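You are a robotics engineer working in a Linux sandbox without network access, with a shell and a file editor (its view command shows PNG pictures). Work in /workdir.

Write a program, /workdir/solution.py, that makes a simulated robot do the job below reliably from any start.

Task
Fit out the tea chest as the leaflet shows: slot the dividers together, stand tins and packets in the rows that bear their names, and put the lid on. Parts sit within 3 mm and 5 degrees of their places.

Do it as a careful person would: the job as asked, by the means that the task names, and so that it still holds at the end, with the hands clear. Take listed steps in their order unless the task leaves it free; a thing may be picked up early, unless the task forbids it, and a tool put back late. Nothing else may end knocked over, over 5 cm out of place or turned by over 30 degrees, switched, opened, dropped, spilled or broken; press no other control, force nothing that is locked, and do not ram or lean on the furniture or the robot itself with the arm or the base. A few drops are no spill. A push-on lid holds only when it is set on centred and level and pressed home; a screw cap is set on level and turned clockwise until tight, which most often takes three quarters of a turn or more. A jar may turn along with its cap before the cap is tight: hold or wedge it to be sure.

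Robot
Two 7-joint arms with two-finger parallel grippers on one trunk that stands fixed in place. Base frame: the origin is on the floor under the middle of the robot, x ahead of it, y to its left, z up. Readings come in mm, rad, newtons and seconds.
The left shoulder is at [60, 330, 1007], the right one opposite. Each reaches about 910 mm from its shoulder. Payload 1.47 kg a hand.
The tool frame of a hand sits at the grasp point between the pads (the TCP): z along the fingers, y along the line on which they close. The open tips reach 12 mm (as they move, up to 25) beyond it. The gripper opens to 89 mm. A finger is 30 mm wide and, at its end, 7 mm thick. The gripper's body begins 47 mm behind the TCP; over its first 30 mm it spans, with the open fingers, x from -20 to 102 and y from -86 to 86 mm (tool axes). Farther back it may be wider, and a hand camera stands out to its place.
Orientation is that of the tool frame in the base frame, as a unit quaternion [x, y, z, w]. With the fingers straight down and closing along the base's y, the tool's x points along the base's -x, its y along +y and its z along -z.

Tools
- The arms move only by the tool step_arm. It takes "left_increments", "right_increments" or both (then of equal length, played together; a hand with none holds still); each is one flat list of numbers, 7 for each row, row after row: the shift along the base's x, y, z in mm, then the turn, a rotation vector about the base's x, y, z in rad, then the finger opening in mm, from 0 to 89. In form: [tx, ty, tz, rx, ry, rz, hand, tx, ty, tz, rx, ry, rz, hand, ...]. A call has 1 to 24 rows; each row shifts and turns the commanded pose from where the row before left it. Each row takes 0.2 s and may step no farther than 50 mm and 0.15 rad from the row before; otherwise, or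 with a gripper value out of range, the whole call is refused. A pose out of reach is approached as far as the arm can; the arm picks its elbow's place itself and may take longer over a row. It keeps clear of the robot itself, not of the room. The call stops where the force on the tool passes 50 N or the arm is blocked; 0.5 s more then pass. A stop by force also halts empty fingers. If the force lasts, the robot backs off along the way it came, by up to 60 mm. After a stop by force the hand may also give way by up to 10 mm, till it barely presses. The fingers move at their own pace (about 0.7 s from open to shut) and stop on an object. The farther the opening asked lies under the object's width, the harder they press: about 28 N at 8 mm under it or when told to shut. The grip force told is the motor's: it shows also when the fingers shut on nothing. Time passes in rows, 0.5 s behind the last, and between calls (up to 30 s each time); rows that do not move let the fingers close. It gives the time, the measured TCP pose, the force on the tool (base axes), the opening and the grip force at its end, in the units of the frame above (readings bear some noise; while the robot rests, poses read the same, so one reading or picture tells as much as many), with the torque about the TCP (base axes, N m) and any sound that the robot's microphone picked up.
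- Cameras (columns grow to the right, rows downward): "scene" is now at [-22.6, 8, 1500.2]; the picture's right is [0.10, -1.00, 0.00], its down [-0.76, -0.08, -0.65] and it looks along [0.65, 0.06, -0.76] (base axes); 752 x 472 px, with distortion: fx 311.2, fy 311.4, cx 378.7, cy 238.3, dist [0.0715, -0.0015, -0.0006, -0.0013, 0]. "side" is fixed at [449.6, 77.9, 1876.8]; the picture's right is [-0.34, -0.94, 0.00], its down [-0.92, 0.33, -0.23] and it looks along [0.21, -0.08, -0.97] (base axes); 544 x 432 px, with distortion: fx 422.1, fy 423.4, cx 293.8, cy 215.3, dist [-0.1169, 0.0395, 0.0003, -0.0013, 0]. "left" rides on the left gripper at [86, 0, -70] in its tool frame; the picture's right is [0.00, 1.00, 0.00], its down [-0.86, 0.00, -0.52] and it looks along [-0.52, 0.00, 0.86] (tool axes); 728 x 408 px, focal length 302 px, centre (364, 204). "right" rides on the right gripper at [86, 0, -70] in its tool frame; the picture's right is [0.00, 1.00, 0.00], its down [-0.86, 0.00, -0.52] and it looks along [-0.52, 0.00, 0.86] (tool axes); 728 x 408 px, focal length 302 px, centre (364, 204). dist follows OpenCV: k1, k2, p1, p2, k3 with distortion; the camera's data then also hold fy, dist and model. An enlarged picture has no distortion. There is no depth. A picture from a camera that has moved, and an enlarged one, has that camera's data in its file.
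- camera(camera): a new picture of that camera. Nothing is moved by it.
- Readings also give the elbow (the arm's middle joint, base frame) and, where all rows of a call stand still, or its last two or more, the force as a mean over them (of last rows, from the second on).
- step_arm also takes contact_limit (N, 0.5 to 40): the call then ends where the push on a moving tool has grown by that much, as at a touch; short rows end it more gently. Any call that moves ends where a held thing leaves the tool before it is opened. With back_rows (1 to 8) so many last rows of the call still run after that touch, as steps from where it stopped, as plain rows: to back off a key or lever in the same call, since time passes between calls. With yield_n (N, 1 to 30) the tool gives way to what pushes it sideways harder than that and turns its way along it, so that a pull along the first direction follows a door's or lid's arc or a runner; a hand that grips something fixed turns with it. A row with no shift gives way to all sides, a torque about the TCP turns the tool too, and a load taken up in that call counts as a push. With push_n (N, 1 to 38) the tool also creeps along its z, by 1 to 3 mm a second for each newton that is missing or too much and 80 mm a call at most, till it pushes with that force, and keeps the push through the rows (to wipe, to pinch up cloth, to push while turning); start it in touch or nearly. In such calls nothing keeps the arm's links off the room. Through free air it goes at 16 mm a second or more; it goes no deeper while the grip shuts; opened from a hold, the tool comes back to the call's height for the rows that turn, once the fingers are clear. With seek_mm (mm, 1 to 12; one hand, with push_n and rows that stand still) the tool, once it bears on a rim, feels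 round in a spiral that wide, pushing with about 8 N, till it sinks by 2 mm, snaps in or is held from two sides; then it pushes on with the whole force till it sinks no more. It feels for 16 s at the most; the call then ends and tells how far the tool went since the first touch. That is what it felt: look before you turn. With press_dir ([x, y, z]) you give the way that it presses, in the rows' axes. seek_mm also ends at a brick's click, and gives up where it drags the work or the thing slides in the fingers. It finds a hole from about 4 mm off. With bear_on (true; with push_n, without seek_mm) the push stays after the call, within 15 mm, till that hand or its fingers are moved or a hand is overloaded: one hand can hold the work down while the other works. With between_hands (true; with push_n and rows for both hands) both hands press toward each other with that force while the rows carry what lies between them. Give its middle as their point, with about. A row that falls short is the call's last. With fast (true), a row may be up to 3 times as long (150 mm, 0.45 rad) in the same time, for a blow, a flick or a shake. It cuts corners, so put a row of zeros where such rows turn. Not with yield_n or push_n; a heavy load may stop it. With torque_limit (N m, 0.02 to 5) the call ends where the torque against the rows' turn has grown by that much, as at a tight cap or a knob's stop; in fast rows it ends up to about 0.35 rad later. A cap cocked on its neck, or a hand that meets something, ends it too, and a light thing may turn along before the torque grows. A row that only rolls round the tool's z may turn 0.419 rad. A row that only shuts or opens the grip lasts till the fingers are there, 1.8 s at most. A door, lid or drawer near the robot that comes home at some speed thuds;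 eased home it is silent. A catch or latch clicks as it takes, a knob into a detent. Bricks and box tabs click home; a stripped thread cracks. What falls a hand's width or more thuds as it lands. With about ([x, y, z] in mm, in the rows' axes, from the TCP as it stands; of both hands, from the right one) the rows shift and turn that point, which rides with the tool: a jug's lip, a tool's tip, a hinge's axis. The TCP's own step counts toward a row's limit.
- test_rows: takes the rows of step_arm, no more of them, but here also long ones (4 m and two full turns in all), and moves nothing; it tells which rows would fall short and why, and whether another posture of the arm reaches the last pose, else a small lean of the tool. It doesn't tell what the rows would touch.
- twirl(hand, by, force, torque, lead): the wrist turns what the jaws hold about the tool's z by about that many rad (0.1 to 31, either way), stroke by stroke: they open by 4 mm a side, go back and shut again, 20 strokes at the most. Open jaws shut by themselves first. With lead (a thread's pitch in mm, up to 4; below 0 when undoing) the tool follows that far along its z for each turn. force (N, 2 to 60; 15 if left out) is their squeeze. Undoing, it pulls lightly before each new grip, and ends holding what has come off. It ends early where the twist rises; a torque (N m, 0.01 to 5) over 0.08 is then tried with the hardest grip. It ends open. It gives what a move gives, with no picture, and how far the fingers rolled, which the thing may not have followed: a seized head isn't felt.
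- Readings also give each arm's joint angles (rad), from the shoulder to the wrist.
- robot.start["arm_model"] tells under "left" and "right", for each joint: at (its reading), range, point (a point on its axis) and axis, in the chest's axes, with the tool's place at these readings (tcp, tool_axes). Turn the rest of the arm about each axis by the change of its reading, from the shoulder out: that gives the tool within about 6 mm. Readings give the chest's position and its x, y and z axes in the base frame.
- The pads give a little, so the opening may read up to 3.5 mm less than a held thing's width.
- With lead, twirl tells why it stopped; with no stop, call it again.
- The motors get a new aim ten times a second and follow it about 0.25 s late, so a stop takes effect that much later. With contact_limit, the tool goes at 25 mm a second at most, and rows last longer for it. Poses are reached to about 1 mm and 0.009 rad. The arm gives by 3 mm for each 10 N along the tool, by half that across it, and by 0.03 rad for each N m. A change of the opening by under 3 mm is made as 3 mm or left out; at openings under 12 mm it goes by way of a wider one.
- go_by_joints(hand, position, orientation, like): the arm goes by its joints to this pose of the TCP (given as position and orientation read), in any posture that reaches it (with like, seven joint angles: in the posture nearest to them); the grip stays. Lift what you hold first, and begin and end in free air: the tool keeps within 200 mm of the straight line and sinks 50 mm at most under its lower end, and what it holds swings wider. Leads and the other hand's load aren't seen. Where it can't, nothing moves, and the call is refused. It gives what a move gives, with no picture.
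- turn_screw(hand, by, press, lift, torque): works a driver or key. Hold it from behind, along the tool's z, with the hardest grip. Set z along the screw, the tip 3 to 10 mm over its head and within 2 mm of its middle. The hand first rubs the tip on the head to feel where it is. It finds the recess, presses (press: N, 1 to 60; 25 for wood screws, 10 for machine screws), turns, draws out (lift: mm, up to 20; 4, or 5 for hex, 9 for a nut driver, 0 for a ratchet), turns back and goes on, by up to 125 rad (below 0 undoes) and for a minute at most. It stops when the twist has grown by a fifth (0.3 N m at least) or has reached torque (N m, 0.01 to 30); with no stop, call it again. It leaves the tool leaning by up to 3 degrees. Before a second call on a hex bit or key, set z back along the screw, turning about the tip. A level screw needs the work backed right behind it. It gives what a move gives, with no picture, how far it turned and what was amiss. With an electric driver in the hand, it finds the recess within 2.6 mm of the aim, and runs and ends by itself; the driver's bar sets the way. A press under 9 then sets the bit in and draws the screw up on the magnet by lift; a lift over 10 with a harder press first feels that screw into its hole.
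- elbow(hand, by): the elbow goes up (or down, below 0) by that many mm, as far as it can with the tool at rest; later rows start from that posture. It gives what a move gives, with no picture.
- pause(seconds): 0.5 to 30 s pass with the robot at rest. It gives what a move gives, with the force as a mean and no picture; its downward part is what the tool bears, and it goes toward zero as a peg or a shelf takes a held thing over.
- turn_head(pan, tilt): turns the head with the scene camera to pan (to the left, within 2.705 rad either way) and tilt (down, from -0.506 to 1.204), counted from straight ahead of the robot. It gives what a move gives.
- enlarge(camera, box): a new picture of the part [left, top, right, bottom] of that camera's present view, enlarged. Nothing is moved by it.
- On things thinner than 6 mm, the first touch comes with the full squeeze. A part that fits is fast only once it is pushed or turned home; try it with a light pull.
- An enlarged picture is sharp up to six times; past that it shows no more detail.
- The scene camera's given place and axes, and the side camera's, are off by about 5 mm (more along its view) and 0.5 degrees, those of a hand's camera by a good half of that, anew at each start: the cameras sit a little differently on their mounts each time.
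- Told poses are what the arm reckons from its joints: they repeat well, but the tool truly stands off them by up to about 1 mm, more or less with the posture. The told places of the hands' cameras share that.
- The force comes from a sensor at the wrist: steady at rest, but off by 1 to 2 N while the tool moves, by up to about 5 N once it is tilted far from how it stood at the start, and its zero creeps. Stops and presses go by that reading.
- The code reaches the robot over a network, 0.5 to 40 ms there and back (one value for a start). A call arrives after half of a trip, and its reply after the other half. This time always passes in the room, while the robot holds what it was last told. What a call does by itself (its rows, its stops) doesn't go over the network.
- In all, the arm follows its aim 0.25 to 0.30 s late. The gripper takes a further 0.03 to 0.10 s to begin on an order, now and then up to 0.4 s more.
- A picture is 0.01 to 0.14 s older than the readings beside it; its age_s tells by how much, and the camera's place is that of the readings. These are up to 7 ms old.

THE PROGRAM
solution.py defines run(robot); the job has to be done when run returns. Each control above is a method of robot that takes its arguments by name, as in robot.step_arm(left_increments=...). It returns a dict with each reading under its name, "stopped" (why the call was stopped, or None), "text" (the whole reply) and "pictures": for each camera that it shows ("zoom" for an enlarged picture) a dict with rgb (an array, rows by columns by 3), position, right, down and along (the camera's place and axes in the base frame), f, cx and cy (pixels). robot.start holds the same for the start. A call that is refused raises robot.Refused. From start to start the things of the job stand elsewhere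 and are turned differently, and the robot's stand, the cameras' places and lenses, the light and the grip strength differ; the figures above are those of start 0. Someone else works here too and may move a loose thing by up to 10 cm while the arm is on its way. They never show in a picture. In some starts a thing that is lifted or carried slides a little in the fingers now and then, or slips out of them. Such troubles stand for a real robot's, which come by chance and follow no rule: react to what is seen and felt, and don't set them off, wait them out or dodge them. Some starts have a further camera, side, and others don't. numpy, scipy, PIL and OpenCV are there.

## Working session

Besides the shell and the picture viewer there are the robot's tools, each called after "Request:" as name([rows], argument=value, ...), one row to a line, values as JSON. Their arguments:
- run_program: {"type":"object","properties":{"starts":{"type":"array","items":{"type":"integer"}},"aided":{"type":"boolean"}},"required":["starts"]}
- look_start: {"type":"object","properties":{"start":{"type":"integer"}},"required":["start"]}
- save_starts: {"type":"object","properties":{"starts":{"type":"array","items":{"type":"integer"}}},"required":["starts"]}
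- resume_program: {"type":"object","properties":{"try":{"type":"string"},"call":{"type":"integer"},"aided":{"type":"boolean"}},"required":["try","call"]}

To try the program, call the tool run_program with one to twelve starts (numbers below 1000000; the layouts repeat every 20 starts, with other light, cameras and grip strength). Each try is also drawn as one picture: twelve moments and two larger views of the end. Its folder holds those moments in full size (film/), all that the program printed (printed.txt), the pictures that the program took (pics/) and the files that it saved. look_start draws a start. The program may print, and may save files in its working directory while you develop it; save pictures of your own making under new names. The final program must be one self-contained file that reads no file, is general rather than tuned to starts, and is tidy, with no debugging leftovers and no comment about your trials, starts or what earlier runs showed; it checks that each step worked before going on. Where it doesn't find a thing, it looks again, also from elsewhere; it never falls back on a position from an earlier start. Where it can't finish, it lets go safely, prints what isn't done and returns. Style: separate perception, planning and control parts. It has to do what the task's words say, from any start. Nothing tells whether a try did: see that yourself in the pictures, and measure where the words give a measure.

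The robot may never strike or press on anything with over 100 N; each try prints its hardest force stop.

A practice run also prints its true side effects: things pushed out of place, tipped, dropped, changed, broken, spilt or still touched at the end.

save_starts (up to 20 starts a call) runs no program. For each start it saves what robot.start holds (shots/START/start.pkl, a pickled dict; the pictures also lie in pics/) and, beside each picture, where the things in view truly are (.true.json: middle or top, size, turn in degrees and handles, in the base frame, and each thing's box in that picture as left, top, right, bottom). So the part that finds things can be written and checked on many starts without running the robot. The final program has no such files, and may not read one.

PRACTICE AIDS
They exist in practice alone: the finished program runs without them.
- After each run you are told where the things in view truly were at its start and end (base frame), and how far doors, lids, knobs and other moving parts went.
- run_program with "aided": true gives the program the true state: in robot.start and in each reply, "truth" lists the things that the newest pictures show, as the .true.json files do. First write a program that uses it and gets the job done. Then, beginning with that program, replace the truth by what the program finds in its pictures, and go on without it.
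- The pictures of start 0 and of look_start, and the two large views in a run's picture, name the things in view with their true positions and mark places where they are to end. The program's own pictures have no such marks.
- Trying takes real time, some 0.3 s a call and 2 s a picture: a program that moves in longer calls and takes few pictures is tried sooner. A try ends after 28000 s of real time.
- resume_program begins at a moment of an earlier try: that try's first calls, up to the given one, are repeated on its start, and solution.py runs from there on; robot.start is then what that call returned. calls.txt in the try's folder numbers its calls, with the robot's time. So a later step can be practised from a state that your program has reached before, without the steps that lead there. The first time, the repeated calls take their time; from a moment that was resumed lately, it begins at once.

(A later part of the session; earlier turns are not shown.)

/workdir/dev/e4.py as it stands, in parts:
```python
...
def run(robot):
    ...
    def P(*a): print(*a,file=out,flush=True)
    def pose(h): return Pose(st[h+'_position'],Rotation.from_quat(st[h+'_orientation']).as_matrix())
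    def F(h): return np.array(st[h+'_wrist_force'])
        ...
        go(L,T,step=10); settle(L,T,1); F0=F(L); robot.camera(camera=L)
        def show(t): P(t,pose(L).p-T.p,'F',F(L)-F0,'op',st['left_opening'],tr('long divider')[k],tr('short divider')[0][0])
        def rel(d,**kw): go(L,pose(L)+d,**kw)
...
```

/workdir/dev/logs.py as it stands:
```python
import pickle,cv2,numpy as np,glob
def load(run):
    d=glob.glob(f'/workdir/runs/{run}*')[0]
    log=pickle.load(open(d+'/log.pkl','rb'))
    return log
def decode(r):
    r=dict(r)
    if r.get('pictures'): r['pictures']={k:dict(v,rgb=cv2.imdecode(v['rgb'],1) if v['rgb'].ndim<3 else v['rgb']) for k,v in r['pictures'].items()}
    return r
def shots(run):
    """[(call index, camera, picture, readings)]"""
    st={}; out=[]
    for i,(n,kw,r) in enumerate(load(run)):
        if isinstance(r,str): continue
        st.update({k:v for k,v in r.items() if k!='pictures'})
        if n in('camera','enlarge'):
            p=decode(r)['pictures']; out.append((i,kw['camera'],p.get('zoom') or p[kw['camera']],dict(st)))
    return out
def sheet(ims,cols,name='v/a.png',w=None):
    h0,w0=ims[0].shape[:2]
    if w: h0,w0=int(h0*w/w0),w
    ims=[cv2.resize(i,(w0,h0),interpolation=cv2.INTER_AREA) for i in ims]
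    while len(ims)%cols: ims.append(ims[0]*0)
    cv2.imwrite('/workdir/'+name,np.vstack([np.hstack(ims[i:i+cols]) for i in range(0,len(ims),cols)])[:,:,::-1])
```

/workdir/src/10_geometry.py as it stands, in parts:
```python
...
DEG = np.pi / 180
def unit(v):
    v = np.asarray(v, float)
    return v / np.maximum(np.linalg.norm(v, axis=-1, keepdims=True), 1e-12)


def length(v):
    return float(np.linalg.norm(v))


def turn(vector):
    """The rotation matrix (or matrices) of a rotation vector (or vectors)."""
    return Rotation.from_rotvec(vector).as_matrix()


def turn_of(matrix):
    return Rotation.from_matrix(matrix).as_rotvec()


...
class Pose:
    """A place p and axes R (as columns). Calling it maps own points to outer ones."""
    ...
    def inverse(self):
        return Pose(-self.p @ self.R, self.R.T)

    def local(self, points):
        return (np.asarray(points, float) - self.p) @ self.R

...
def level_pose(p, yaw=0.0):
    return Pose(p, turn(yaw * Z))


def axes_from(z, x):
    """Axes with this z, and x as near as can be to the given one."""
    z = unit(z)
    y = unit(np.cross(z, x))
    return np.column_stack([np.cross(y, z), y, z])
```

View /workdir/v/a.png

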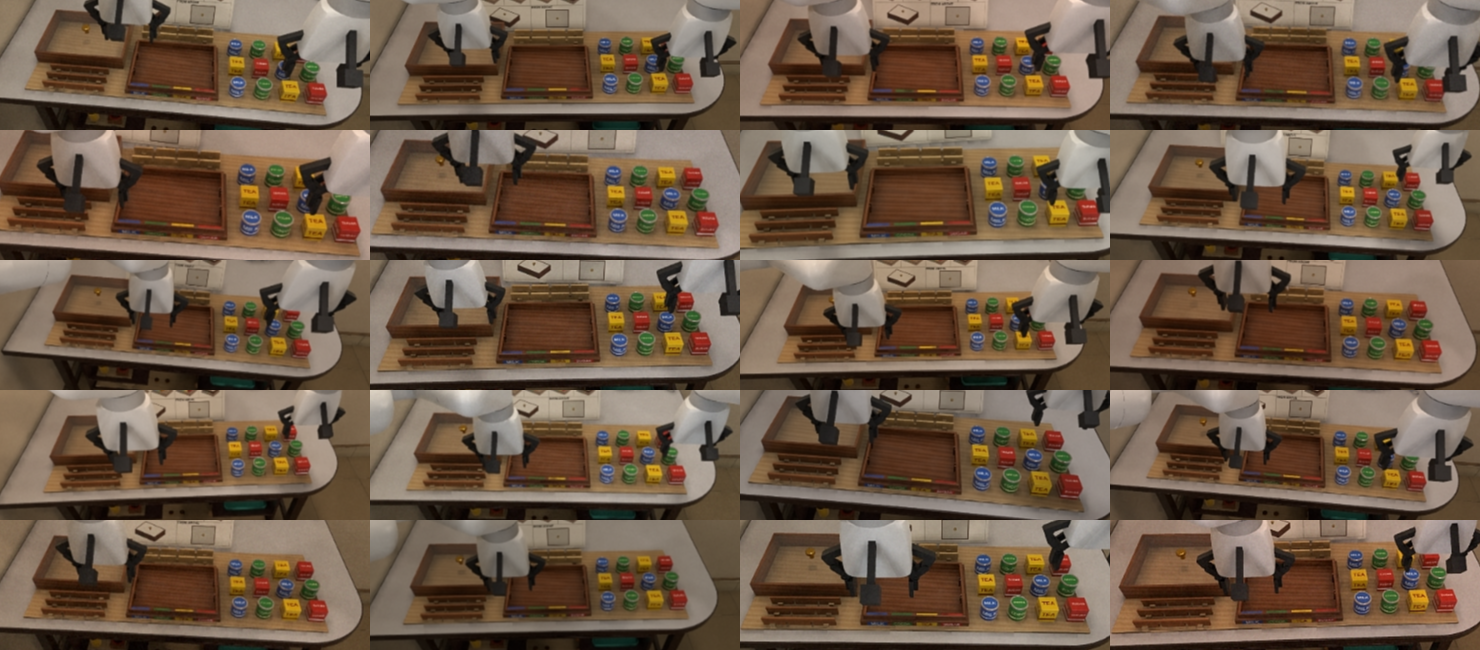

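```bash
cd /workdir && cat > src/20_shapes.py <<'E'

# ======================================================================================
# Shapes: the parts of the kit and the robot's own body
# ======================================================================================

# Colours as (hue in degrees, hue tolerance, least saturation).
COLOURS = {"blue": (222, 24, 0.25), "green": (115, 45, 0.28),
           "yellow": (46, 11, 0.70), "red": (0, 11, 0.58)}

CELL = 66.0                     # pitch of the chest's cells
FLOOR = 8.0                     # heights over the chest's underside
LEDGE = 15.0
RIM = 34.0
INNER = (96.0, 129.0)           # half sizes of the chest's inside
OUTER = (112.0, 145.0)          # half sizes of its base, and of the lid
STRIP = (-99.0, 27.0)           # the rows' colour strips on the front wall: x, half length
ROWS = CELL * np.array([1.5, 0.5, -0.5, -1.5])
KNOB = (69.5, 14.0)             # the head of the lid's knob: height over the lid's foot, radius


def block(x, y, z):
    """A box as its low and high corner. Each side is a range, or a half size."""
    spans = [sorted(s) if np.ndim(s) else (-s, s) for s in (x, y, z)]
    return np.array(spans, float).T


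def rectangle(hx, hy, cx=0.0, cy=0.0):
    return np.array([(-hx, -hy), (hx, -hy), (hx, hy), (-hx, hy)]) + (cx, cy)


def circle(radius, corners=36):
    angles = np.arange(corners) * 2 * np.pi / corners
    return radius / np.cos(np.pi / corners) * np.column_stack([np.cos(angles), np.sin(angles)])


def outward(outline):
    """The outward normals of the sides of an anticlockwise outline."""
    sides = unit(np.roll(outline, -1, 0) - outline)
    return np.column_stack([sides[:, 1], -sides[:, 0], np.zeros(len(sides))])


def loop(outline, z, face=None, side=1):
    """Edges round an outline at height z, between its sides and a level face.

    An edge is (start, end, normal, other normal, seen only as a silhouette).
    """
    corners = np.column_stack([outline, np.full(len(outline), z)])
    return [(a, b, side * n if side else face, side * n if face is None else face, False)
            for a, b, n in zip(corners, np.roll(corners, -1, 0), outward(outline))]


def uprights(outline, low, high, smooth=False):
    normals = outward(outline)
    return [(np.array([*c, low]), np.array([*c, high]), n, m, smooth)
            for c, n, m in zip(outline, normals, np.roll(normals, 1, 0))]


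def prism(outline, half):
    return loop(outline, half, Z) + loop(outline, -half, -Z) + uprights(outline, -half, half)


class Shape:
    """A kind of part: points along its edges, solid blocks and, maybe, a colour."""

    def __init__(self, name, half, edges, blocks=None, colour=None, is_round=False):
        self.name, self.half, self.colour, self.is_round = name, np.array(half), colour, is_round
        self.blocks = np.array([block(*half)] if blocks is None else blocks)
        self.convex = blocks is None
        rows = []
        for start, end, normal, other, smooth in edges:
            size = length(end - start)
            count = max(1, round(size / np.clip(size / 35, 2.5, 6.0)))
            rows += [(start + (end - start) * (i + 1) / (count + 1), unit(end - start),
                      normal, other, smooth) for i in range(count)]
        rows = [rows[i] for i in np.random.default_rng(0).permutation(len(rows))]
        self.points, self.along, self.normal, self.other, self.smooth = map(np.array, zip(*rows))
        self.long_edges = [e[:2] for e in edges if length(e[1] - e[0]) > 50]
        self.corners = self.half * np.array(list(itertools.product((-1, 1), repeat=3)))
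        self.radius = length(self.half)
        self.skin, self.skin_normal = self._skin()

    def _skin(self):
        """Points on the faces with their normals; on goods they keep off the print."""
        hx, hy, hz = self.half
        rim = circle(hx - 0.5, 12) if self.is_round else np.concatenate(
            [rectangle(hx, hy) * s for s in ((1, 0.6), (0.6, 1))])
        normals = unit(rim) if self.is_round else np.sign(rim) * np.isclose(abs(rim), (hx, hy))
        points = [(*c, h * hz) for c in rim for h in (-0.35, 0.2, 0.7)]
        facing = [(*n, 0) for n in normals for _ in range(3)]
        for side in (1, -1):
            points += [(*c * 0.72, side * hz) for c in rim]
            facing += [side * Z] * len(rim)
        return np.array(points), np.array(facing)


def make_chest():
    ix, iy = INNER
    edges = (loop(rectangle(ix, iy), RIM, Z, -1) + loop(rectangle(ix, iy), FLOOR, None, -1)
             + loop(rectangle(ix + 6, iy + 6), RIM, Z) + loop(rectangle(ix + 8, iy + 8), RIM - 2, Z)
             + loop(rectangle(ix + 8, iy + 8), LEDGE) + loop(rectangle(*OUTER), LEDGE, Z)
             + loop(rectangle(*OUTER), 0) + uprights(rectangle(*OUTER), 0, LEDGE))
    blocks = [block(*OUTER, (0, FLOOR))]
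    for side in (-1, 1):
        for width, top in ((6, RIM), (8, RIM - 2), (16, LEDGE)):
            blocks += [block((side * ix, side * (ix + width)), iy + width, (0, top)),
                       block(ix + width, (side * iy, side * (iy + width)), (0, top))]
        for x in (-39, -27, 27, 39):
            edges += loop(rectangle(1, 2, x, side * (iy - 2)), RIM, Z, 0)
    for y in ROWS:
        edges += loop(rectangle(3, STRIP[1], STRIP[0], y), RIM, Z, 0)
    return Shape("chest", (*OUTER, RIM), edges, blocks)


def make_lid():
    ox, oy = OUTER
    top, wall = 49.5, 7.0
    edges = (loop(rectangle(ox, oy), top, Z) + loop(rectangle(ox - wall, oy - wall), top, Z, -1)
             + loop(rectangle(ox, oy), 0) + loop(rectangle(ox - wall, oy - wall), 0, None, -1)
             + uprights(rectangle(ox, oy), 0, top) + loop(circle(KNOB[1], 18), KNOB[0] + 2, Z))
    blocks = [block(KNOB[1], KNOB[1], (KNOB[0] - 6, KNOB[0] + 6))]
    for side in (-1, 1):
        blocks += [block((side * (ox - wall), side * ox), oy, (0, top)),
                   block(ox, (side * (oy - wall), side * oy), (0, top))]
    return Shape("lid", (ox, oy, top), edges, blocks)


def make_divider(name, half_length, slots, slot_side, flare):
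    """A board along x, 6 thick and 28 high, slotted half way from its upper or lower side."""
    half_slot, half_height = 3.4, 14.0
    outline = [(-half_length, half_height), (-half_length, -half_height)]
    for x in slots:
        notch = [(half_slot + flare, -half_height), (half_slot, 2 * flare - half_height)]
        notch = notch[:2 if flare else 1] + [(half_slot, 0)]
        outline += [(x - u, v) for u, v in notch] + [(x + u, v) for u, v in notch[::-1]]
    outline += [(half_length, -half_height), (half_length, half_height)]
    stand = turn(-slot_side * np.pi / 2 * X)
    edges = [(*(stand @ v for v in edge[:4]), False) for edge in prism(np.array(outline), 3.0)]
    return Shape(name, (half_length, 3.0, half_height), edges)


def make_tin(name, colour, height):
    radius, top = 23.5, height / 2
    body = circle(radius - 0.5)
    edges = (loop(circle(radius), top - 1, Z) + loop(circle(19.7), top - 0.5, Z, 0)
             + loop(circle(radius), 1 - top, -Z) + uprights(body, -top, top, smooth=True)
             + loop(body, 6 - top) + loop(body, 10 - top))
    return Shape(name, (radius, radius, top), edges, colour=colour, is_round=True)


def make_packet(name, colour):
    outline = rectangle(22, 22)
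    edges = prism(outline, 25) + loop(outline, -21) + loop(outline, -16)
    return Shape(name, (22.0, 22.0, 25.0), edges, colour=colour)


CHEST = make_chest()
LID = make_lid()
LONG = make_divider("long divider", 128.5, (-CELL, 0, CELL), 1, 1.6)
SHORT = make_divider("short divider", 95.2, (-CELL / 2, CELL / 2), -1, 0)
GOODS = (make_tin("milk tin", "blue", 48), make_tin("cocoa tin", "green", 52),
         make_packet("tea packet", "yellow"), make_packet("sugar packet", "red"))
DIVIDERS = (LONG, SHORT)


class Thing:
    """A part and where it is."""

    def __init__(self, shape, pose):
        self.shape, self.pose = shape, pose

    @property
    def solid(self):
        return self.pose, self.shape.blocks


SIDES = {"left": 1, "right": -1}
SHOULDER = {side: np.array([60.0, 330.0 * sign, 1007.0]) for side, sign in SIDES.items()}
EYE = Pose((86.4, 0.0, -70.4), axes_from((-0.518, 0, 0.855), Y))    # hand camera, tool frame


def fingertip(opening):
    """How far the finger tips reach beyond the TCP."""
    return float(np.sqrt(55.0 ** 2 - (opening / 2 - 8.6) ** 2) - 29.9)


def hand_blocks(opening):
    """Fingers, gripper body, camera and wrist, in the tool frame."""
    tip, gap = fingertip(opening), opening / 2
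    blocks = [block(20, 58 + 0.63 * gap, (-77, -47)), block(42, 64, (-250, -77)),
              block((70, 104), 20, (-104, -56)), block((-72, 80), 25, (-175, -104))]
    for side in (-1, 1):
        blocks += [block(15, (side * gap, side * (gap + 7)), (tip - 38, tip)),
                   block(9, (side * gap, side * (gap + 13)), (tip - 38, tip - 8)),
                   block(18, (side * (gap + 2), side * (gap + 24)), (-47, tip - 32)),
                   block(18, (side * (gap + 2), side * (gap + 42)), (-47, tip - 48))]
    return np.array(blocks)


def arm_solids(side, tool, opening, elbow):
    """The hand and, roughly, the links of an arm as solids."""
    flange = tool((0, 0, -247))
    wrist = flange + 76 * unit(np.cross(tool.z, np.cross(SHOULDER[side] - flange, tool.z)))
    solids = [(tool, hand_blocks(opening))]
    for a, b, width in ((SHOULDER[side], elbow, 75), (elbow, wrist, 80), (wrist, flange, 55)):
        link = Pose((a + b) / 2, axes_from(b - a, np.cross(b - a, Z) + 1e-3 * Y))
        solids.append((link, block(width, width, length(b - a) / 2 + 45)[None]))
    return solids

E
cat > src/30_vision.py <<'E'

# ======================================================================================
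# Perception I: fitting shapes to pictures
# ======================================================================================

ORIENTATIONS = 12               # bins for the direction of an edge in a picture


def ray_entry(eye, rays, solids, shrink=0.0):
    """For each ray, the multiple of it at which it first enters one of the solids."""
    first = np.full(len(rays), np.inf)
    directions = unit(rays)
    for pose, blocks in solids:
        low, high = blocks[:, 0].min(0), blocks[:, 1].max(0)
        to_middle = pose((low + high) / 2) - eye
        aside = to_middle @ to_middle - np.maximum(directions @ to_middle, 0) ** 2
        near = np.flatnonzero(aside < length(high - low) ** 2 / 4)
        if not len(near):
            continue
        origin, slope = pose.local(eye), 1 / (rays[near] @ pose.R + 1e-12)
        enter, leave = -np.inf, np.inf
        for k in range(3):
            a = np.outer(blocks[:, 0, k] + shrink - origin[k], slope[:, k])
            b = np.outer(blocks[:, 1, k] - shrink - origin[k], slope[:, k])
            enter, leave = np.maximum(enter, np.minimum(a, b)), np.minimum(leave, np.maximum(a, b))
        enter = np.where((enter < leave) & (enter > 0), enter, np.inf).min(0)
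        first[near] = np.minimum(first[near], enter)
    return first


class Slack:
    """An unknown small motion, shift then turn, with the spread (mm, degrees) it may have."""

    def __init__(self, shift, turning):
        self.sigma = np.r_[np.broadcast_to(shift, 3), np.broadcast_to(turning, 3) * DEG] + 1e-6
        self.value = np.zeros(6)


class Guess(Slack):
    """A thing's pose as a motion from a prior pose, along the given axes (else the base's)."""

    def __init__(self, thing, shift, turning, axes=None, about=None):
        super().__init__(shift, turning)
        self.thing, self.prior = thing, thing.pose
        self.axes = np.eye(3) if axes is None else axes
        self.about = thing.pose.p if about is None else about

    def poses(self, values):
        R = turn(values[:, 3:] @ self.axes.T)
        p = self.about + R @ (self.prior.p - self.about) + values[:, :3] @ self.axes.T
        return p, R @ self.prior.R

    def apply(self):
        p, R = self.poses(self.value[None])
        self.thing.pose = Pose(p[0], R[0])


class View:
    """A picture with its camera. The mount corrects the camera, the slack this picture alone."""

    def __init__(self, picture, mount, robot_solids):
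        self.rgb = np.ascontiguousarray(picture["rgb"], np.uint8)
        self.size = np.array(self.rgb.shape[1::-1])
        self.f, self.centre = picture["f"], np.array([picture["cx"], picture["cy"]])
        axes = np.column_stack([picture["right"], picture["down"], picture["along"]])
        self.told = Pose(picture["position"], Rotation.from_matrix(axes).as_matrix())
        self.mount, self.slack, self.robot_solids = mount, Slack(0, 0), robot_solids
        self.image = cv2.GaussianBlur(self.rgb.astype(np.float32), (0, 0), 0.7)
        self._distances, self._masks = None, {}

    @property
    def pose(self):
        motion = self.mount.value + self.slack.value
        return self.told @ Pose(motion[:3], turn(motion[3:]))

    def move_to(self, pose):
        motion = self.told.inverse() @ pose
        self.slack.value = np.r_[motion.p, turn_of(motion.R)] - self.mount.value

    def pixels(self, seen):
        return self.centre + self.f * seen[..., :2] / np.maximum(seen[..., 2:], 1e-3)

    def project(self, points):
        return self.pixels(self.pose.local(points))

    def rays(self, pixels):
        flat = (np.asarray(pixels, float) - self.centre) / self.f
        return np.concatenate([flat, np.ones_like(flat[..., :1])], -1) @ self.pose.R.T

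    def on_plane(self, pixels, z):
        eye, rays = self.pose.p, self.rays(pixels)
        return eye + rays * ((z - eye[2]) / rays[..., 2:])

    def inside(self, pixels, margin=4):
        return ((pixels > margin) & (pixels < self.size - margin)).all(-1)

    def sample(self, image, pixels):
        at = (pixels - 0.5).astype(np.float32)
        return cv2.remap(image, at[..., 0], at[..., 1], cv2.INTER_LINEAR,
                         borderMode=cv2.BORDER_REPLICATE)

    def mask(self, colour):
        if colour not in self._masks:
            hsv = cv2.cvtColor(self.image / 255, cv2.COLOR_RGB2HSV)
            hue, tolerance, saturation = COLOURS[colour]
            self._masks[colour] = ((abs((hsv[..., 0] - hue + 180) % 360 - 180) < tolerance)
                                   & (hsv[..., 1] > saturation) & (hsv[..., 2] > 0.08))
        return self._masks[colour]

    @property
    def distances(self):
        """For each direction, each pixel's distance to the nearest edge that runs that way."""
        if self._distances is None:
            smooth = cv2.GaussianBlur(self.image, (0, 0), 0.7)
            gain = 1 / (0.5 + smooth.mean(2, keepdims=True) / 200)
            gx, gy = (cv2.Sobel(smooth, -1, *d) * gain for d in ((1, 0), (0, 1)))
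            xx, yy, xy = ((a * b).sum(2) for a, b in ((gx, gx), (gy, gy), (gx, gy)))
            across, strength = 0.5 * np.arctan2(2 * xy, xx - yy), np.sqrt(xx + yy)
            least = max(26.0, 2.6 * float(np.median(strength)))
            edges = cv2.Canny((strength * np.cos(across)).astype(np.int16),
                              (strength * np.sin(across)).astype(np.int16),
                              least, 1.7 * least, L2gradient=True) > 0
            bins = (across + np.pi / 2) * ORIENTATIONS / np.pi
            gap = [abs((bins - k + ORIENTATIONS / 2) % ORIENTATIONS - ORIENTATIONS / 2)
                   for k in range(ORIENTATIONS)]
            self._distances = np.array([
                cv2.distanceTransform(np.uint8(~(edges & (g < 1.1))), cv2.DIST_L2, 3) for g in gap])
        return self._distances

    def depth_map(self, solids, step=4):
        """The depth at which each pixel meets the robot or one of these solids."""
        grid = np.stack(np.meshgrid(*(np.arange(step / 2, n + step, step) for n in self.size)), -1)
        depth = ray_entry(self.pose.p, self.rays(grid.reshape(-1, 2)), solids + self.robot_solids)
        return depth.reshape(grid.shape[:2]).repeat(step, 0).repeat(step, 1)

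    def edge_offsets(self, pixels, normals, window):
        """How far along each normal the nearest strong edge lies, and its strength."""
        steps = np.arange(-np.ceil(window.max()) - 1, np.ceil(window.max()) + 1.01, 0.5)
        across = pixels[:, None] + steps[:, None] * normals[:, None]
        tangents = normals[:, None, ::-1] * (-1, 1)
        profile = sum(self.sample(self.image, across + k * tangents) for k in (-1.5, 0, 1.5)) / 3
        slope = np.linalg.norm(profile[:, 2:] - profile[:, :-2], axis=2)
        before, here, after, steps = slope[:, :-2], slope[:, 1:-1], slope[:, 2:], steps[2:-2]
        peak = (here > before) & (here >= after) & (abs(steps) <= window[:, None])
        merit = peak * here * np.exp(-0.5 * (steps / (0.6 * window[:, None])) ** 2)
        best = np.arange(len(pixels)), merit.argmax(1)
        bend = np.minimum(before[best] - 2 * here[best] + after[best], -1e-6)
        offsets = steps[best[1]] + 0.25 * (before[best] - after[best]) / bend
        return np.where(peak[best], offsets, 0), peak[best] * here[best]


def facing(shape, eyes, count=None):
    """Which edge points show from eyes given in the shape's frame."""
    points = shape.points[:count]
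    first, second = (eyes @ n.T > (points * n).sum(1)
                     for n in (shape.normal[:count], shape.other[:count]))
    return np.where(shape.smooth[:count], first != second, first | second)


def agreement(view, depth, shape, p, R, tolerance, count=300):
    """For poses p, R: how well the edges, and the colour, match; and how many points show."""
    camera = view.pose
    R, p = np.float32(camera.R.T @ R), np.float32(camera.local(p))
    eyes = -np.einsum("ni,nij->nj", p, R)

    def look_up(points, shown):
        seen = np.float32(points) @ R.transpose(0, 2, 1) + p[:, None]
        pixels = view.pixels(seen)
        shown = shown & view.inside(pixels) & (seen[..., 2] > 20)
        u, v = (np.where(shown, pixels[..., k], 0).astype(int) for k in (0, 1))
        return seen, u, v, shown & (depth[v, u] > seen[..., 2] - 3)

    seen, u, v, shown = look_up(shape.points[:count], facing(shape, eyes, count))
    along = np.float32(shape.along[:count]) @ R.transpose(0, 2, 1)
    du, dv = (along[..., k] * seen[..., 2] - seen[..., k] * along[..., 2] for k in (0, 1))
    bins = np.rint(np.arctan2(dv, du) * (ORIENTATIONS / np.pi)).astype(int) % ORIENTATIONS
    reach = np.maximum(tolerance * view.f / np.maximum(seen[..., 2], 20), 1.5) + 0.7
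    match = np.clip(1.3 * (1 - view.distances[bins, v, u] / reach), 0, 1)
    sums = [(match * shown).sum(1), shown.sum(1), np.zeros(len(p)), np.zeros(len(p))]
    if shape.colour:
        front = eyes @ shape.skin_normal.T > (shape.skin * shape.skin_normal).sum(1) + 30
        _, u, v, shown = look_up(shape.skin, front)
        sums[2:] = (view.mask(shape.colour)[v, u] & shown).sum(1), shown.sum(1)
    return np.array(sums, float)


class Scorer:
    """Rates poses of a shape against some views, with other things in the way."""

    def __init__(self, views, shape, others):
        self.views, self.shape = views, shape
        self.depths = [view.depth_map([thing.solid for thing in others]) for view in views]

    def sums(self, p, R, tolerance, count=300):
        return np.concatenate([
            sum(agreement(view, depth, self.shape, p[i:i + 1000], R[i:i + 1000], tolerance, count)
                for view, depth in zip(self.views, self.depths))
            for i in range(0, len(p), 1000)], 1)

    def __call__(self, p, R, tolerance, count=300):
        edges, shown, colour, skin = self.sums(p, R, tolerance, count)
        score = edges / (shown + 0.1 * min(count, len(self.shape.points)))
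        return (score + colour / (skin + 4)) / 2 if self.shape.colour else score

    def of(self, pose, tolerance=1.0):
        return float(self(pose.p[None], pose.R[None], tolerance, 900)[0])


def search(scorer, guess, starts=None, draws=1200, keep=12):
    """Set a guess to the best pose within about twice its spread, from coarse to fine."""
    random = np.random.default_rng(1)
    reach = max(guess.sigma[:3].max(), guess.sigma[3:].max() * guess.thing.shape.radius * 0.6)
    best, share = np.zeros((1, 6)) if starts is None else starts, 1.0
    while True:
        tolerance = max(1.0, 0.6 * share * reach)
        values = best[random.integers(len(best), size=draws)]
        values = np.concatenate([best, values + share * guess.sigma * random.normal(size=(draws, 6))])
        score = scorer(*guess.poses(values), min(tolerance, 5.0))
        score -= 0.004 * ((values / guess.sigma) ** 2).sum(1)
        best = values[np.argsort(-score)[:keep]]
        if share * reach < 0.5:
            break
        share, draws = share * 0.55, max(300, draws // 2)
    guess.value = best[0]
    guess.apply()


def edge_residuals(view, thing, others, window):
    """Edge points of a thing, their slopes (pixels per mm), offsets (pixels) and weights."""
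    shape, pose, camera = thing.shape, thing.pose, view.pose
    points = pose(shape.points)
    seen = camera.local(points)
    use = facing(shape, pose.local(camera.p)) & view.inside(view.pixels(seen)) & (seen[:, 2] > 20)
    solids = [t.solid for t in others if t is not thing or not shape.convex] + view.robot_solids
    use[use] = ray_entry(camera.p, points[use] - camera.p, solids, shrink=0.3) > 1
    if not use.any():
        return None
    points, seen, along = points[use], seen[use], shape.along[use] @ pose.R.T @ camera.R
    across = np.cross(seen, along)
    across /= np.maximum(np.linalg.norm(across[:, :2], axis=1, keepdims=True), 1e-9)
    scale = view.f / seen[:, 2]
    offsets, strength = view.edge_offsets(view.pixels(seen), across[:, :2],
                                          np.clip(window * scale, 1.6, 12))
    noise = np.hypot(0.25, 0.15 * scale)
    weights = np.clip(strength / 10 - 0.2, 0, 1) / (3 * noise) ** 2
    return points, across @ camera.R.T * scale[:, None], offsets, weights, noise + window * scale / 8


def fit(views, guesses, things, mounts=(), windows=(1.5, 1.2, 0.9, 0.7, 0.6)):
    """Refine the guesses, the views' slack and these camera mounts on the pictures' edges."""
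    unknowns = [*guesses, *mounts, *(view.slack for view in views)]
    columns = {id(u): slice(6 * i, 6 * i + 6) for i, u in enumerate(unknowns)}
    sigma = np.concatenate([u.sigma for u in unknowns])

    def motion(slopes, points, centre, axes):
        return np.hstack([slopes @ axes, np.cross(points - centre, slopes) @ axes])

    for window in windows:
        rows = []
        for view, guess in itertools.product(views, guesses):
            found = edge_residuals(view, guess.thing, things, window)
            if found is None:
                continue
            points, slopes = found[:2]
            jacobian = np.zeros((len(points), len(sigma)))
            pivot = guess.about + guess.axes @ guess.value[:3]
            jacobian[:, columns[id(guess)]] = motion(slopes, points, pivot, guess.axes)
            for unknown in (view.slack, view.mount):
                if id(unknown) in columns:
                    jacobian[:, columns[id(unknown)]] = -motion(slopes, points, view.pose.p, view.pose.R)
            rows.append((jacobian * sigma, *found[2:]))
        if not rows:
            return
        jacobian, offsets, weights, usual = map(np.concatenate, zip(*rows))
        so_far = np.concatenate([u.value for u in unknowns]) / sigma
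        step = np.zeros(len(sigma))
        for _ in range(4):
            robust = weights / (1 + ((offsets - jacobian @ step) / usual) ** 2)
            weighted = jacobian.T * robust
            step = np.linalg.solve(weighted @ jacobian + np.eye(len(sigma)), weighted @ offsets - so_far)
        for unknown in unknowns:
            unknown.value = unknown.value + (step * sigma)[columns[id(unknown)]]
        for guess in guesses:
            guess.apply()

E
cat > dev/t1.py <<'E'
import sys,time; sys.path.insert(0,'/workdir/dev')
from logs import *
import glob
exec(''.join(open(f).read() for f in sorted(glob.glob('/workdir/src/*.py'))))
np.set_printoptions(precision=2,suppress=True,linewidth=170)
def tool(st,h): return Pose(st[h+'_position'],Rotation.from_quat(st[h+'_orientation']).as_matrix())
def mkview(s,mounts):
    i,c,p,st=s
    return View(p,mounts[c],sum((arm_solids(h,tool(st,h),st[h+'_opening'],np.array(st[h+'_elbow'])) for h in SIDES),[]))
def overlay(v,things,allthings=None,scale=1,robot=False):
    im=cv2.resize(v.rgb,None,fx=scale,fy=scale,interpolation=cv2.INTER_CUBIC)
    if robot:
        m=np.isfinite(v.depth_map([]))[:v.size[1],:v.size[0]]; m=cv2.resize(m.astype(np.uint8),None,fx=scale,fy=scale)>0; im[m]=im[m]//2+np.uint8([0,0,100])
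    for t in things:
        r=edge_residuals(v,t,allthings or things,1.0)
        if r is None: continue
        for u,w in zip(v.project(r[0]),r[3]): cv2.circle(im,tuple(((u*scale-.5)*16).astype(int)),12,(0,255,0) if w>0 else (255,0,255),-1,cv2.LINE_AA,4)
    return im
def pp(p): return f'{p.p} r {turn_of(p.R)/DEG}'
E
cat > dev/t2.py <<'E'
exec(open('/workdir/dev/t1.py').read())
S=shots('006')
mounts={'scene':Slack(6,.6),'left':Slack(3,.35),'right':Slack(3,.35)}
V={k:mkview(S[k],mounts) for k in(2,3,4,5,6,7,8,9,10,11,12,13,14,15,16,17,18)}
chest=Thing(CHEST,Pose([664,47,735]))
cal=[V[k] for k in(4,11,12,14,15)]
for v in cal:
    t0=time.time(); t=Thing(CHEST,chest.pose); sc=Scorer([v],CHEST,[]); g=Guess(t,10,(0,0,1.5)); search(sc,g); a=sc.of(t.pose); fit([v],[g],[t]); print(pp(t.pose),a,sc.of(t.pose),time.time()-t0)
    v.move_to(chest.pose@t.pose.inverse()@v.pose); v.slack.sigma=Slack(.35,.03).sigma
g=Guess(chest,20,(0,0,3)); t0=time.time(); fit(cal,[g],[chest],list(mounts.values()),(1.5,1.5,1.2,1,.8,.6,.6)); print(pp(chest.pose),time.time()-t0)
for k,m in mounts.items(): print(k,m.value[:3],m.value[3:]*1e3)
for v in cal: print(v.slack.value[:3],v.slack.value[3:]*1e3)
things=[chest,Thing(LID,Pose([769,352,728]))]+[Thing(LONG,level_pose([x,40,742],np.pi/2)) for x in(819,859)]+[Thing(SHORT,level_pose([x,345,742],np.pi/2)) for x in(558,594,630)]
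for x,row in((769,(0,1,2,3)),(684,(2,3,0,1)),(599,(0,1,2,3))):
    for y,k in zip((-160,-236,-312,-388),row): things.append(Thing(GOODS[k],Pose([x,y,728+GOODS[k].half[2]])))
for t in things[1:]:
    o=[u for u in things if u is not t]; p0=t.pose; out=''
    for vs in([V[2]],[V[3],V[4],V[5]],[V[k] for k in (6,7,9,11,13,14,16,17)]):
        t.pose=p0; g=Guess(t,(3,3,0),(0,0,0 if t.shape.is_round else 2)); fit(vs,[g],things); out+=f' | {g.value[:2]} {g.value[5]/DEG:.2f} q {Scorer(vs,t.shape,o).of(t.pose):.2f}'
    t.pose=p0; print(t.shape.name[:5],len(t.shape.points),out)
sheet([overlay(V[k],things,robot=True) for k in(3,4,5,7,8,14)],2)
pickle.dump(({k:m.value for k,m in mounts.items()},chest.pose.p),open('/workdir/dev/cal006.pkl','wb'))
E
python3 dev/t2.py
```

```text
[670.82  23.32 726.84] r [-0.   -0.   -0.39] 0.6498155855478491 0.6533506017670667 0.28038859367370605
[671.46  39.15 722.03] r [-0.   -0.    0.11] 0.6417174926391235 0.6376231134920821 0.1832287311553955
[670.73  43.45 723.02] r [-0.   -0.   -0.01] 0.6404183800540754 0.6446791691566581 0.17885780334472656
[673.16  40.81 730.14] r [ 0.    0.   -0.19] 0.6301216457201086 0.6065940243638214 0.17718791961669922
[670.51  36.19 730.75] r [ 0.    0.   -0.15] 0.6346035201931198 0.6275576273600261 0.18276333808898926
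[669.24  40.   727.91] r [-0.   -0.   -0.02] 0.10487222671508789
scene [-8.23 -3.12 -2.26] [-3.4  -8.26 -3.56]
left [0.56 3.34 3.17] [-0.02  1.58 -2.54]
right [ 0.06  3.75 -4.94] [-0.58 -3.37  0.54]
[-0.03 -0.01 -0.01] [-0.01 -0.02 -0.01]
[ 0.12 -0.13 -0.06] [-0.05 -0.02  0.25]
[-0.12  0.18 -0.01] [ 0.05 -0.   -0.24]
[-0.09 -0.13  0.06] [ 0.08  0.01 -0.1 ]
[ 0.09  0.18 -0.02] [-0.08 -0.    0.09]
lid 780  | [-0.14 -0.41] -0.03 q 0.62 | [ 0.52 -0.13] 0.00 q 0.62 | [0.18 0.03] 0.07 q 0.53
long  432  | [-0.25 -0.33] -0.06 q 0.58 | [ 0.44 -0.18] -0.00 q 0.73 | [-0.07 -0.15] -0.04 q 0.66
long  432  | [-0.55 -0.14] -0.03 q 0.63 | [-1.52  0.01] -0.07 q 0.65 | [ 0.06 -0.11] -0.15 q 0.65
short 342  | [-0.25  0.01] -0.04 q 0.58 | [0.13 0.01] 0.01 q 0.65 | [-0.37  0.88] 0.03 q 0.62
short 342  | [ 0.03 -0.11] 0.00 q 0.62 | [0.63 0.2 ] 0.05 q 0.68 | [-0.23  0.82] 0.02 q 0.52
short 342  | [ 0.3  -0.08] 0.04 q 0.60 | [0.61 0.2 ] -0.02 q 0.68 | [-0.1  1.1] -0.06 q 0.56
milk  1008  | [-0.89 -0.46] 0.00 q 0.44 | [ 1.07 -0.39] -0.00 q 0.57 | [ 0.35 -0.32] 0.00 q 0.58
cocoa 1080  | [-0.43 -0.42] -0.00 q 0.46 | [ 1.   -0.56] 0.00 q 0.55 | [ 0.92 -0.3 ] -0.00 q 0.55
tea p 368  | [-1.44  0.1 ] -1.27 q 0.62 | [-0.27 -0.07] -0.77 q 0.56 | [ 0.41 -0.13] 0.08 q 0.64
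sugar 368  | [-1.56  0.44] -1.40 q 0.54 | [-0.56 -0.05] -1.13 q 0.53 | [-0.2  -0.03] -0.60 q 0.47
tea p 368  | [-1.28 -0.1 ] -0.64 q 0.54 | [-0.3  0. ] -0.38 q 0.55 | [ 0.27 -0.15] -0.02 q 0.72
sugar 368  | [-1.39  0.28] -0.71 q 0.46 | [-0.42  0.04] -0.64 q 0.54 | [ 0.24 -0.49] 0.07 q 0.56
milk  1008  | [ 0.16 -0.87] 0.00 q 0.50 | [ 1.05 -0.73] -0.00 q 0.52 | [-0.36 -0.39] -0.00 q 0.63
cocoa 1080  | [-0.39 -0.7 ] -0.00 q 0.50 | [ 0.69 -0.66] 0.00 q 0.59 | [-0.42 -0.74] -0.00 q 0.57
milk  1008  | [ 0.3  -0.59] 0.00 q 0.51 | [ 1.29 -0.42] -0.00 q 0.61 | [-0.42  0.25] -0.00 q 0.58
cocoa 1080  | [ 0.16 -0.67] -0.00 q 0.59 | [ 0.98 -0.56] 0.00 q 0.59 | [-0.55 -0.05] 0.00 q 0.62
tea p 368  | [-1.04  0.08] -0.36 q 0.65 | [-0.39 -0.04] -0.07 q 0.60 | [ 0.07 -0.01] -0.20 q 0.64
sugar 368  | [-1.31  0.36] -0.05 q 0.55 | [-0.64 -0.12] -0.12 q 0.53 | [-0.06  0.2 ] -0.81 q 0.59
```

View /workdir/v/a.png

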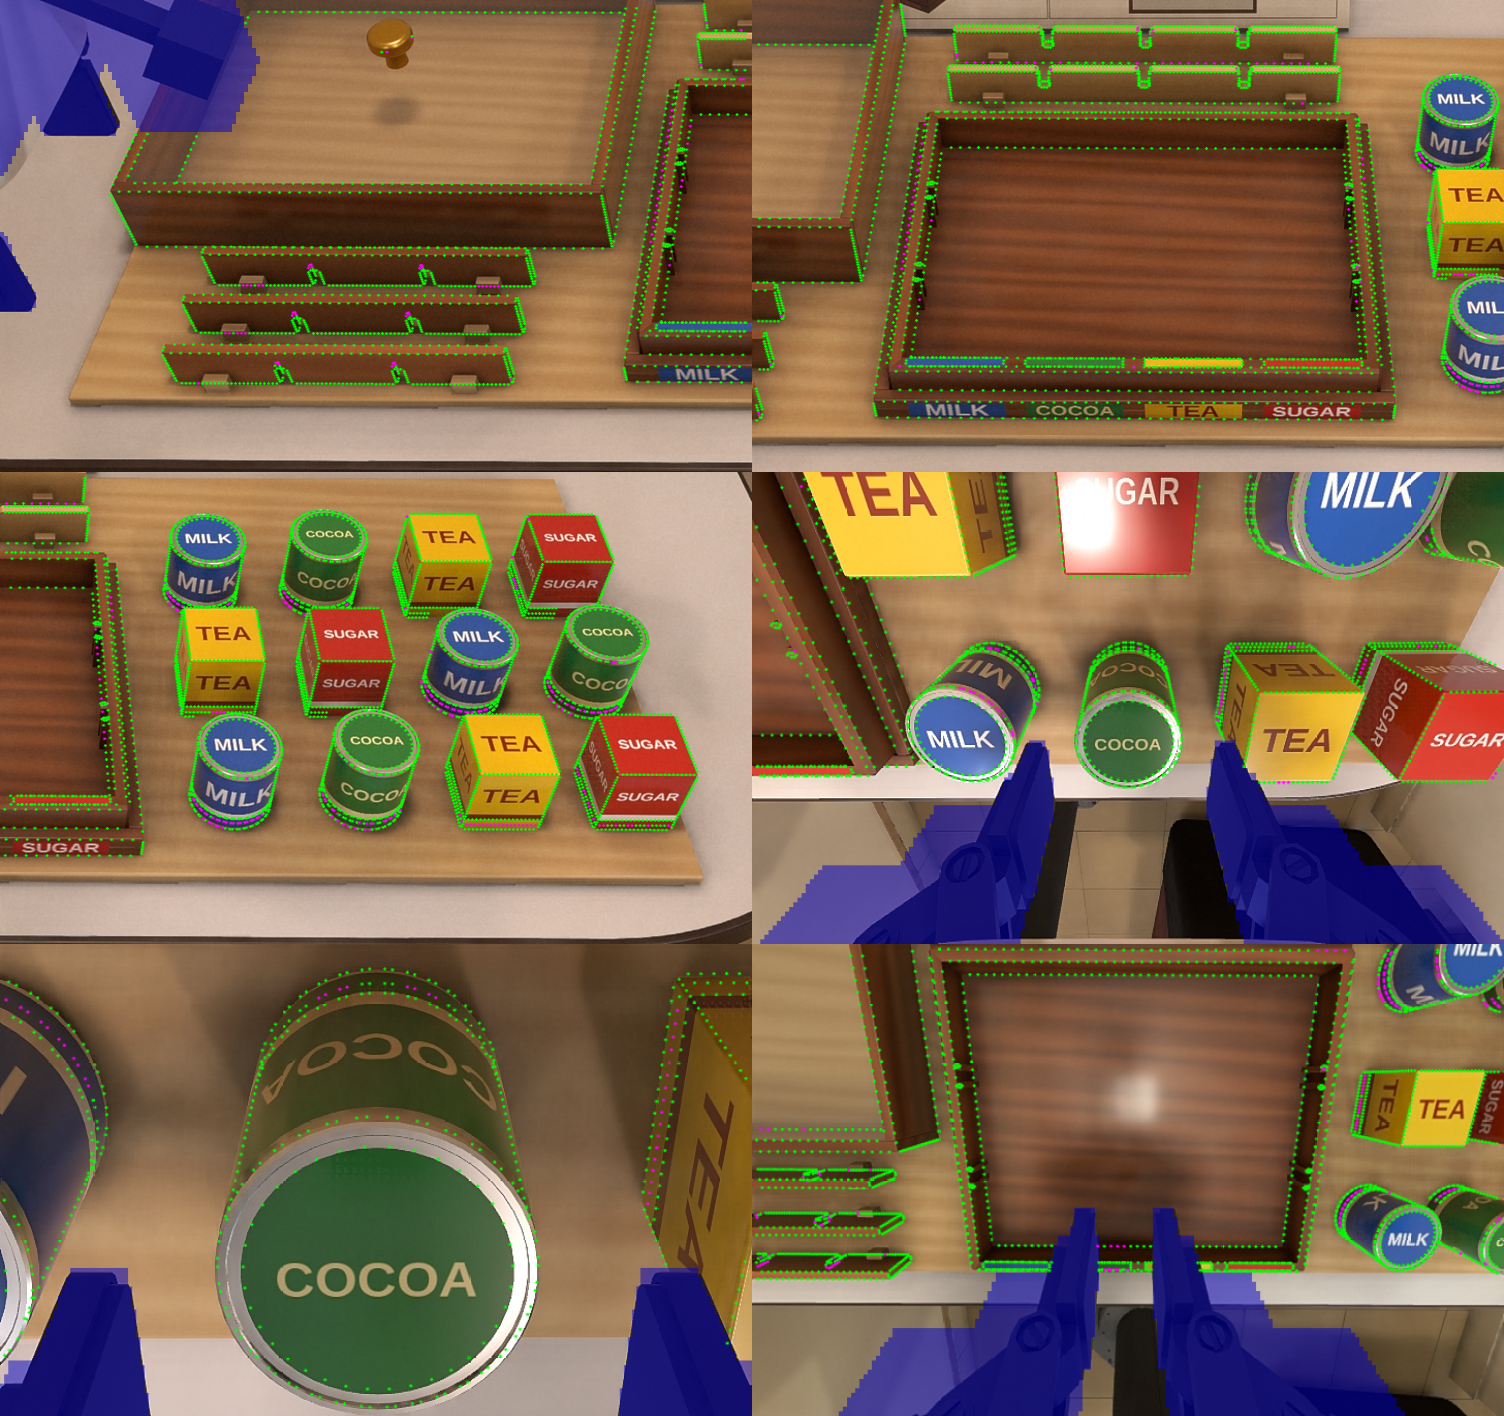

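```bash
cd /workdir && cat > dev/t3.py <<'E'
exec(open('/workdir/dev/t1.py').read())
S=shots('006')
mounts={'scene':Slack(6,.6),'left':Slack(3,.35),'right':Slack(3,.35)}
mv,cp=pickle.load(open('/workdir/dev/cal006.pkl','rb'))
for k in mv: mounts[k].value=mv[k]
V={k:mkview(S[k],mounts) for k in(3,4,5,6,7,8,9,10,22,23)}
def trans(v,P,s,n=7):
    c=v.sample(v.image,v.project(P)).mean(0); g=np.linalg.norm(c[2:]-c[:-2],axis=1); s=s[1:-1]
    k=[i for i in range(1,len(g)-1) if g[i]>g[i-1] and g[i]>=g[i+1]]; k=sorted(sorted(k,key=lambda i:-g[i])[:n])
    return ' '.join(f'{s[i]:.1f}({g[i]:.0f})' for i in k if g[i]>1)
zs=np.arange(-3,18,.1)
for name,y,r in(('milk',-160,23.3),('cocoa',-236,23.3),('tea',-312,22),('sugar',-388,22)):
    for vi,sg in((5,-1),(7,1),(8,1),(10,1)):
        if (vi==8 and name!='cocoa') or (vi==10 and name!='sugar'): continue
        P=np.array([[[599+sg*r,y+dy,728+z] for z in zs] for dy in(-2,-1,0,1,2)])
        print(name,vi,'side',trans(V[vi],P,zs))
rs=np.arange(16,27,.05)
for vi in(8,23):
  for a in(0,90,180,270):
    P=np.array([[[599+r*np.cos((a+d)*DEG),-236+r*np.sin((a+d)*DEG),780] for r in rs] for d in(-4,0,4)]); print('cocoa top',vi,a,trans(V[vi],P,rs,4))
for vi,c in((10,(599,-388)),(23,(684,-236))):
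  for a in(0,90,180,270):
    u=np.array([np.cos(a*DEG),np.sin(a*DEG),0]); w=np.cross(Z,u)
    P=np.array([[np.array([*c,778])+r*u+d*w for r in rs] for d in(-4,0,4)]); print('sugar top',vi,a,trans(V[vi],P,rs,3))
im=cv2.resize(V[3].rgb[10:90,340:440],None,fx=6,fy=6,interpolation=cv2.INTER_CUBIC)
for z in(791,795,799,803,778):
    for u in V[3].project([(769+14*np.cos(a),352+14*np.sin(a),z) for a in np.arange(0,6.28,.4)]): cv2.circle(im,tuple(((u-[340,10])*6).astype(int)),2,{791:(255,0,0),795:(0,255,0),799:(0,0,255),803:(255,255,255),778:(0,0,0)}[z],-1)
cv2.imwrite('/workdir/v/a.png',im[:,:,::-1])
E
python3 dev/t3.py
```

```text
milk 5 side 9.1(20) 9.4(19) 9.6(19) 13.9(22) 14.2(22) 14.9(15) 15.3(15)
milk 7 side 7.7(6) 8.1(6) 8.4(6) 8.8(6) 12.8(6) 13.1(6) 13.4(6)
cocoa 5 side 9.6(16) 10.0(17) 10.3(17) 10.8(13) 15.2(19) 15.5(19) 15.8(19)
cocoa 7 side 8.5(6) 8.9(7) 9.3(7) 14.4(7) 14.7(7) 15.0(7) 15.3(7)
cocoa 8 side 1.1(8) 2.2(14) 2.4(14) 10.2(15) 10.7(11) 14.8(9) 15.2(19)
tea 5 side 8.5(12) 8.8(13) 9.1(12) 13.1(13) 13.5(13) 13.7(13) 14.2(9)
tea 7 side 8.0(2) 8.3(3) 8.8(2) 13.4(4) 13.6(5) 13.9(5) 14.2(5)
sugar 5 side 8.0(20) 8.3(20) 8.7(20) 9.2(19) 13.6(22) 13.8(22) 14.1(22)
sugar 7 side 8.6(7) 9.0(7) 9.4(7) 13.0(7) 13.3(7) 13.6(7) 13.8(7)
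sugar 10 side 0.7(3) 1.2(6) 8.6(11) 9.0(17) 9.6(3) 12.8(3) 13.7(17)
cocoa top 8 0 19.8(44) 21.5(20) 21.6(17) 23.4(24)
cocoa top 8 90 20.0(52) 21.9(17) 22.2(16) 23.8(24)
cocoa top 8 180 20.1(49) 21.6(13) 21.8(34) 23.0(29)
cocoa top 8 270 19.9(80) 21.8(69) 22.2(69) 23.3(87)
cocoa top 23 0 20.4(54) 22.5(19) 22.7(23) 23.8(43)
cocoa top 23 90 20.1(39) 20.3(50) 20.4(51) 23.7(54)
cocoa top 23 180 19.5(36) 21.6(22) 22.0(22) 23.0(34)
cocoa top 23 270 19.6(32) 21.5(18) 21.8(33) 23.0(23)
sugar top 10 0 21.2(9) 21.4(13) 22.5(2)
sugar top 10 90 20.8(14) 21.1(19) 21.5(43)
sugar top 10 180 21.4(45) 21.8(3)
sugar top 10 270 21.5(40) 21.8(7) 22.1(30)
sugar top 23 0 21.8(6) 22.2(14) 22.5(5)
sugar top 23 90 22.2(11) 22.4(15) 24.0(11)
sugar top 23 180 23.1(12) 24.9(15) 25.3(20)
sugar top 23 270 21.2(6) 21.5(11) 21.7(6)
```

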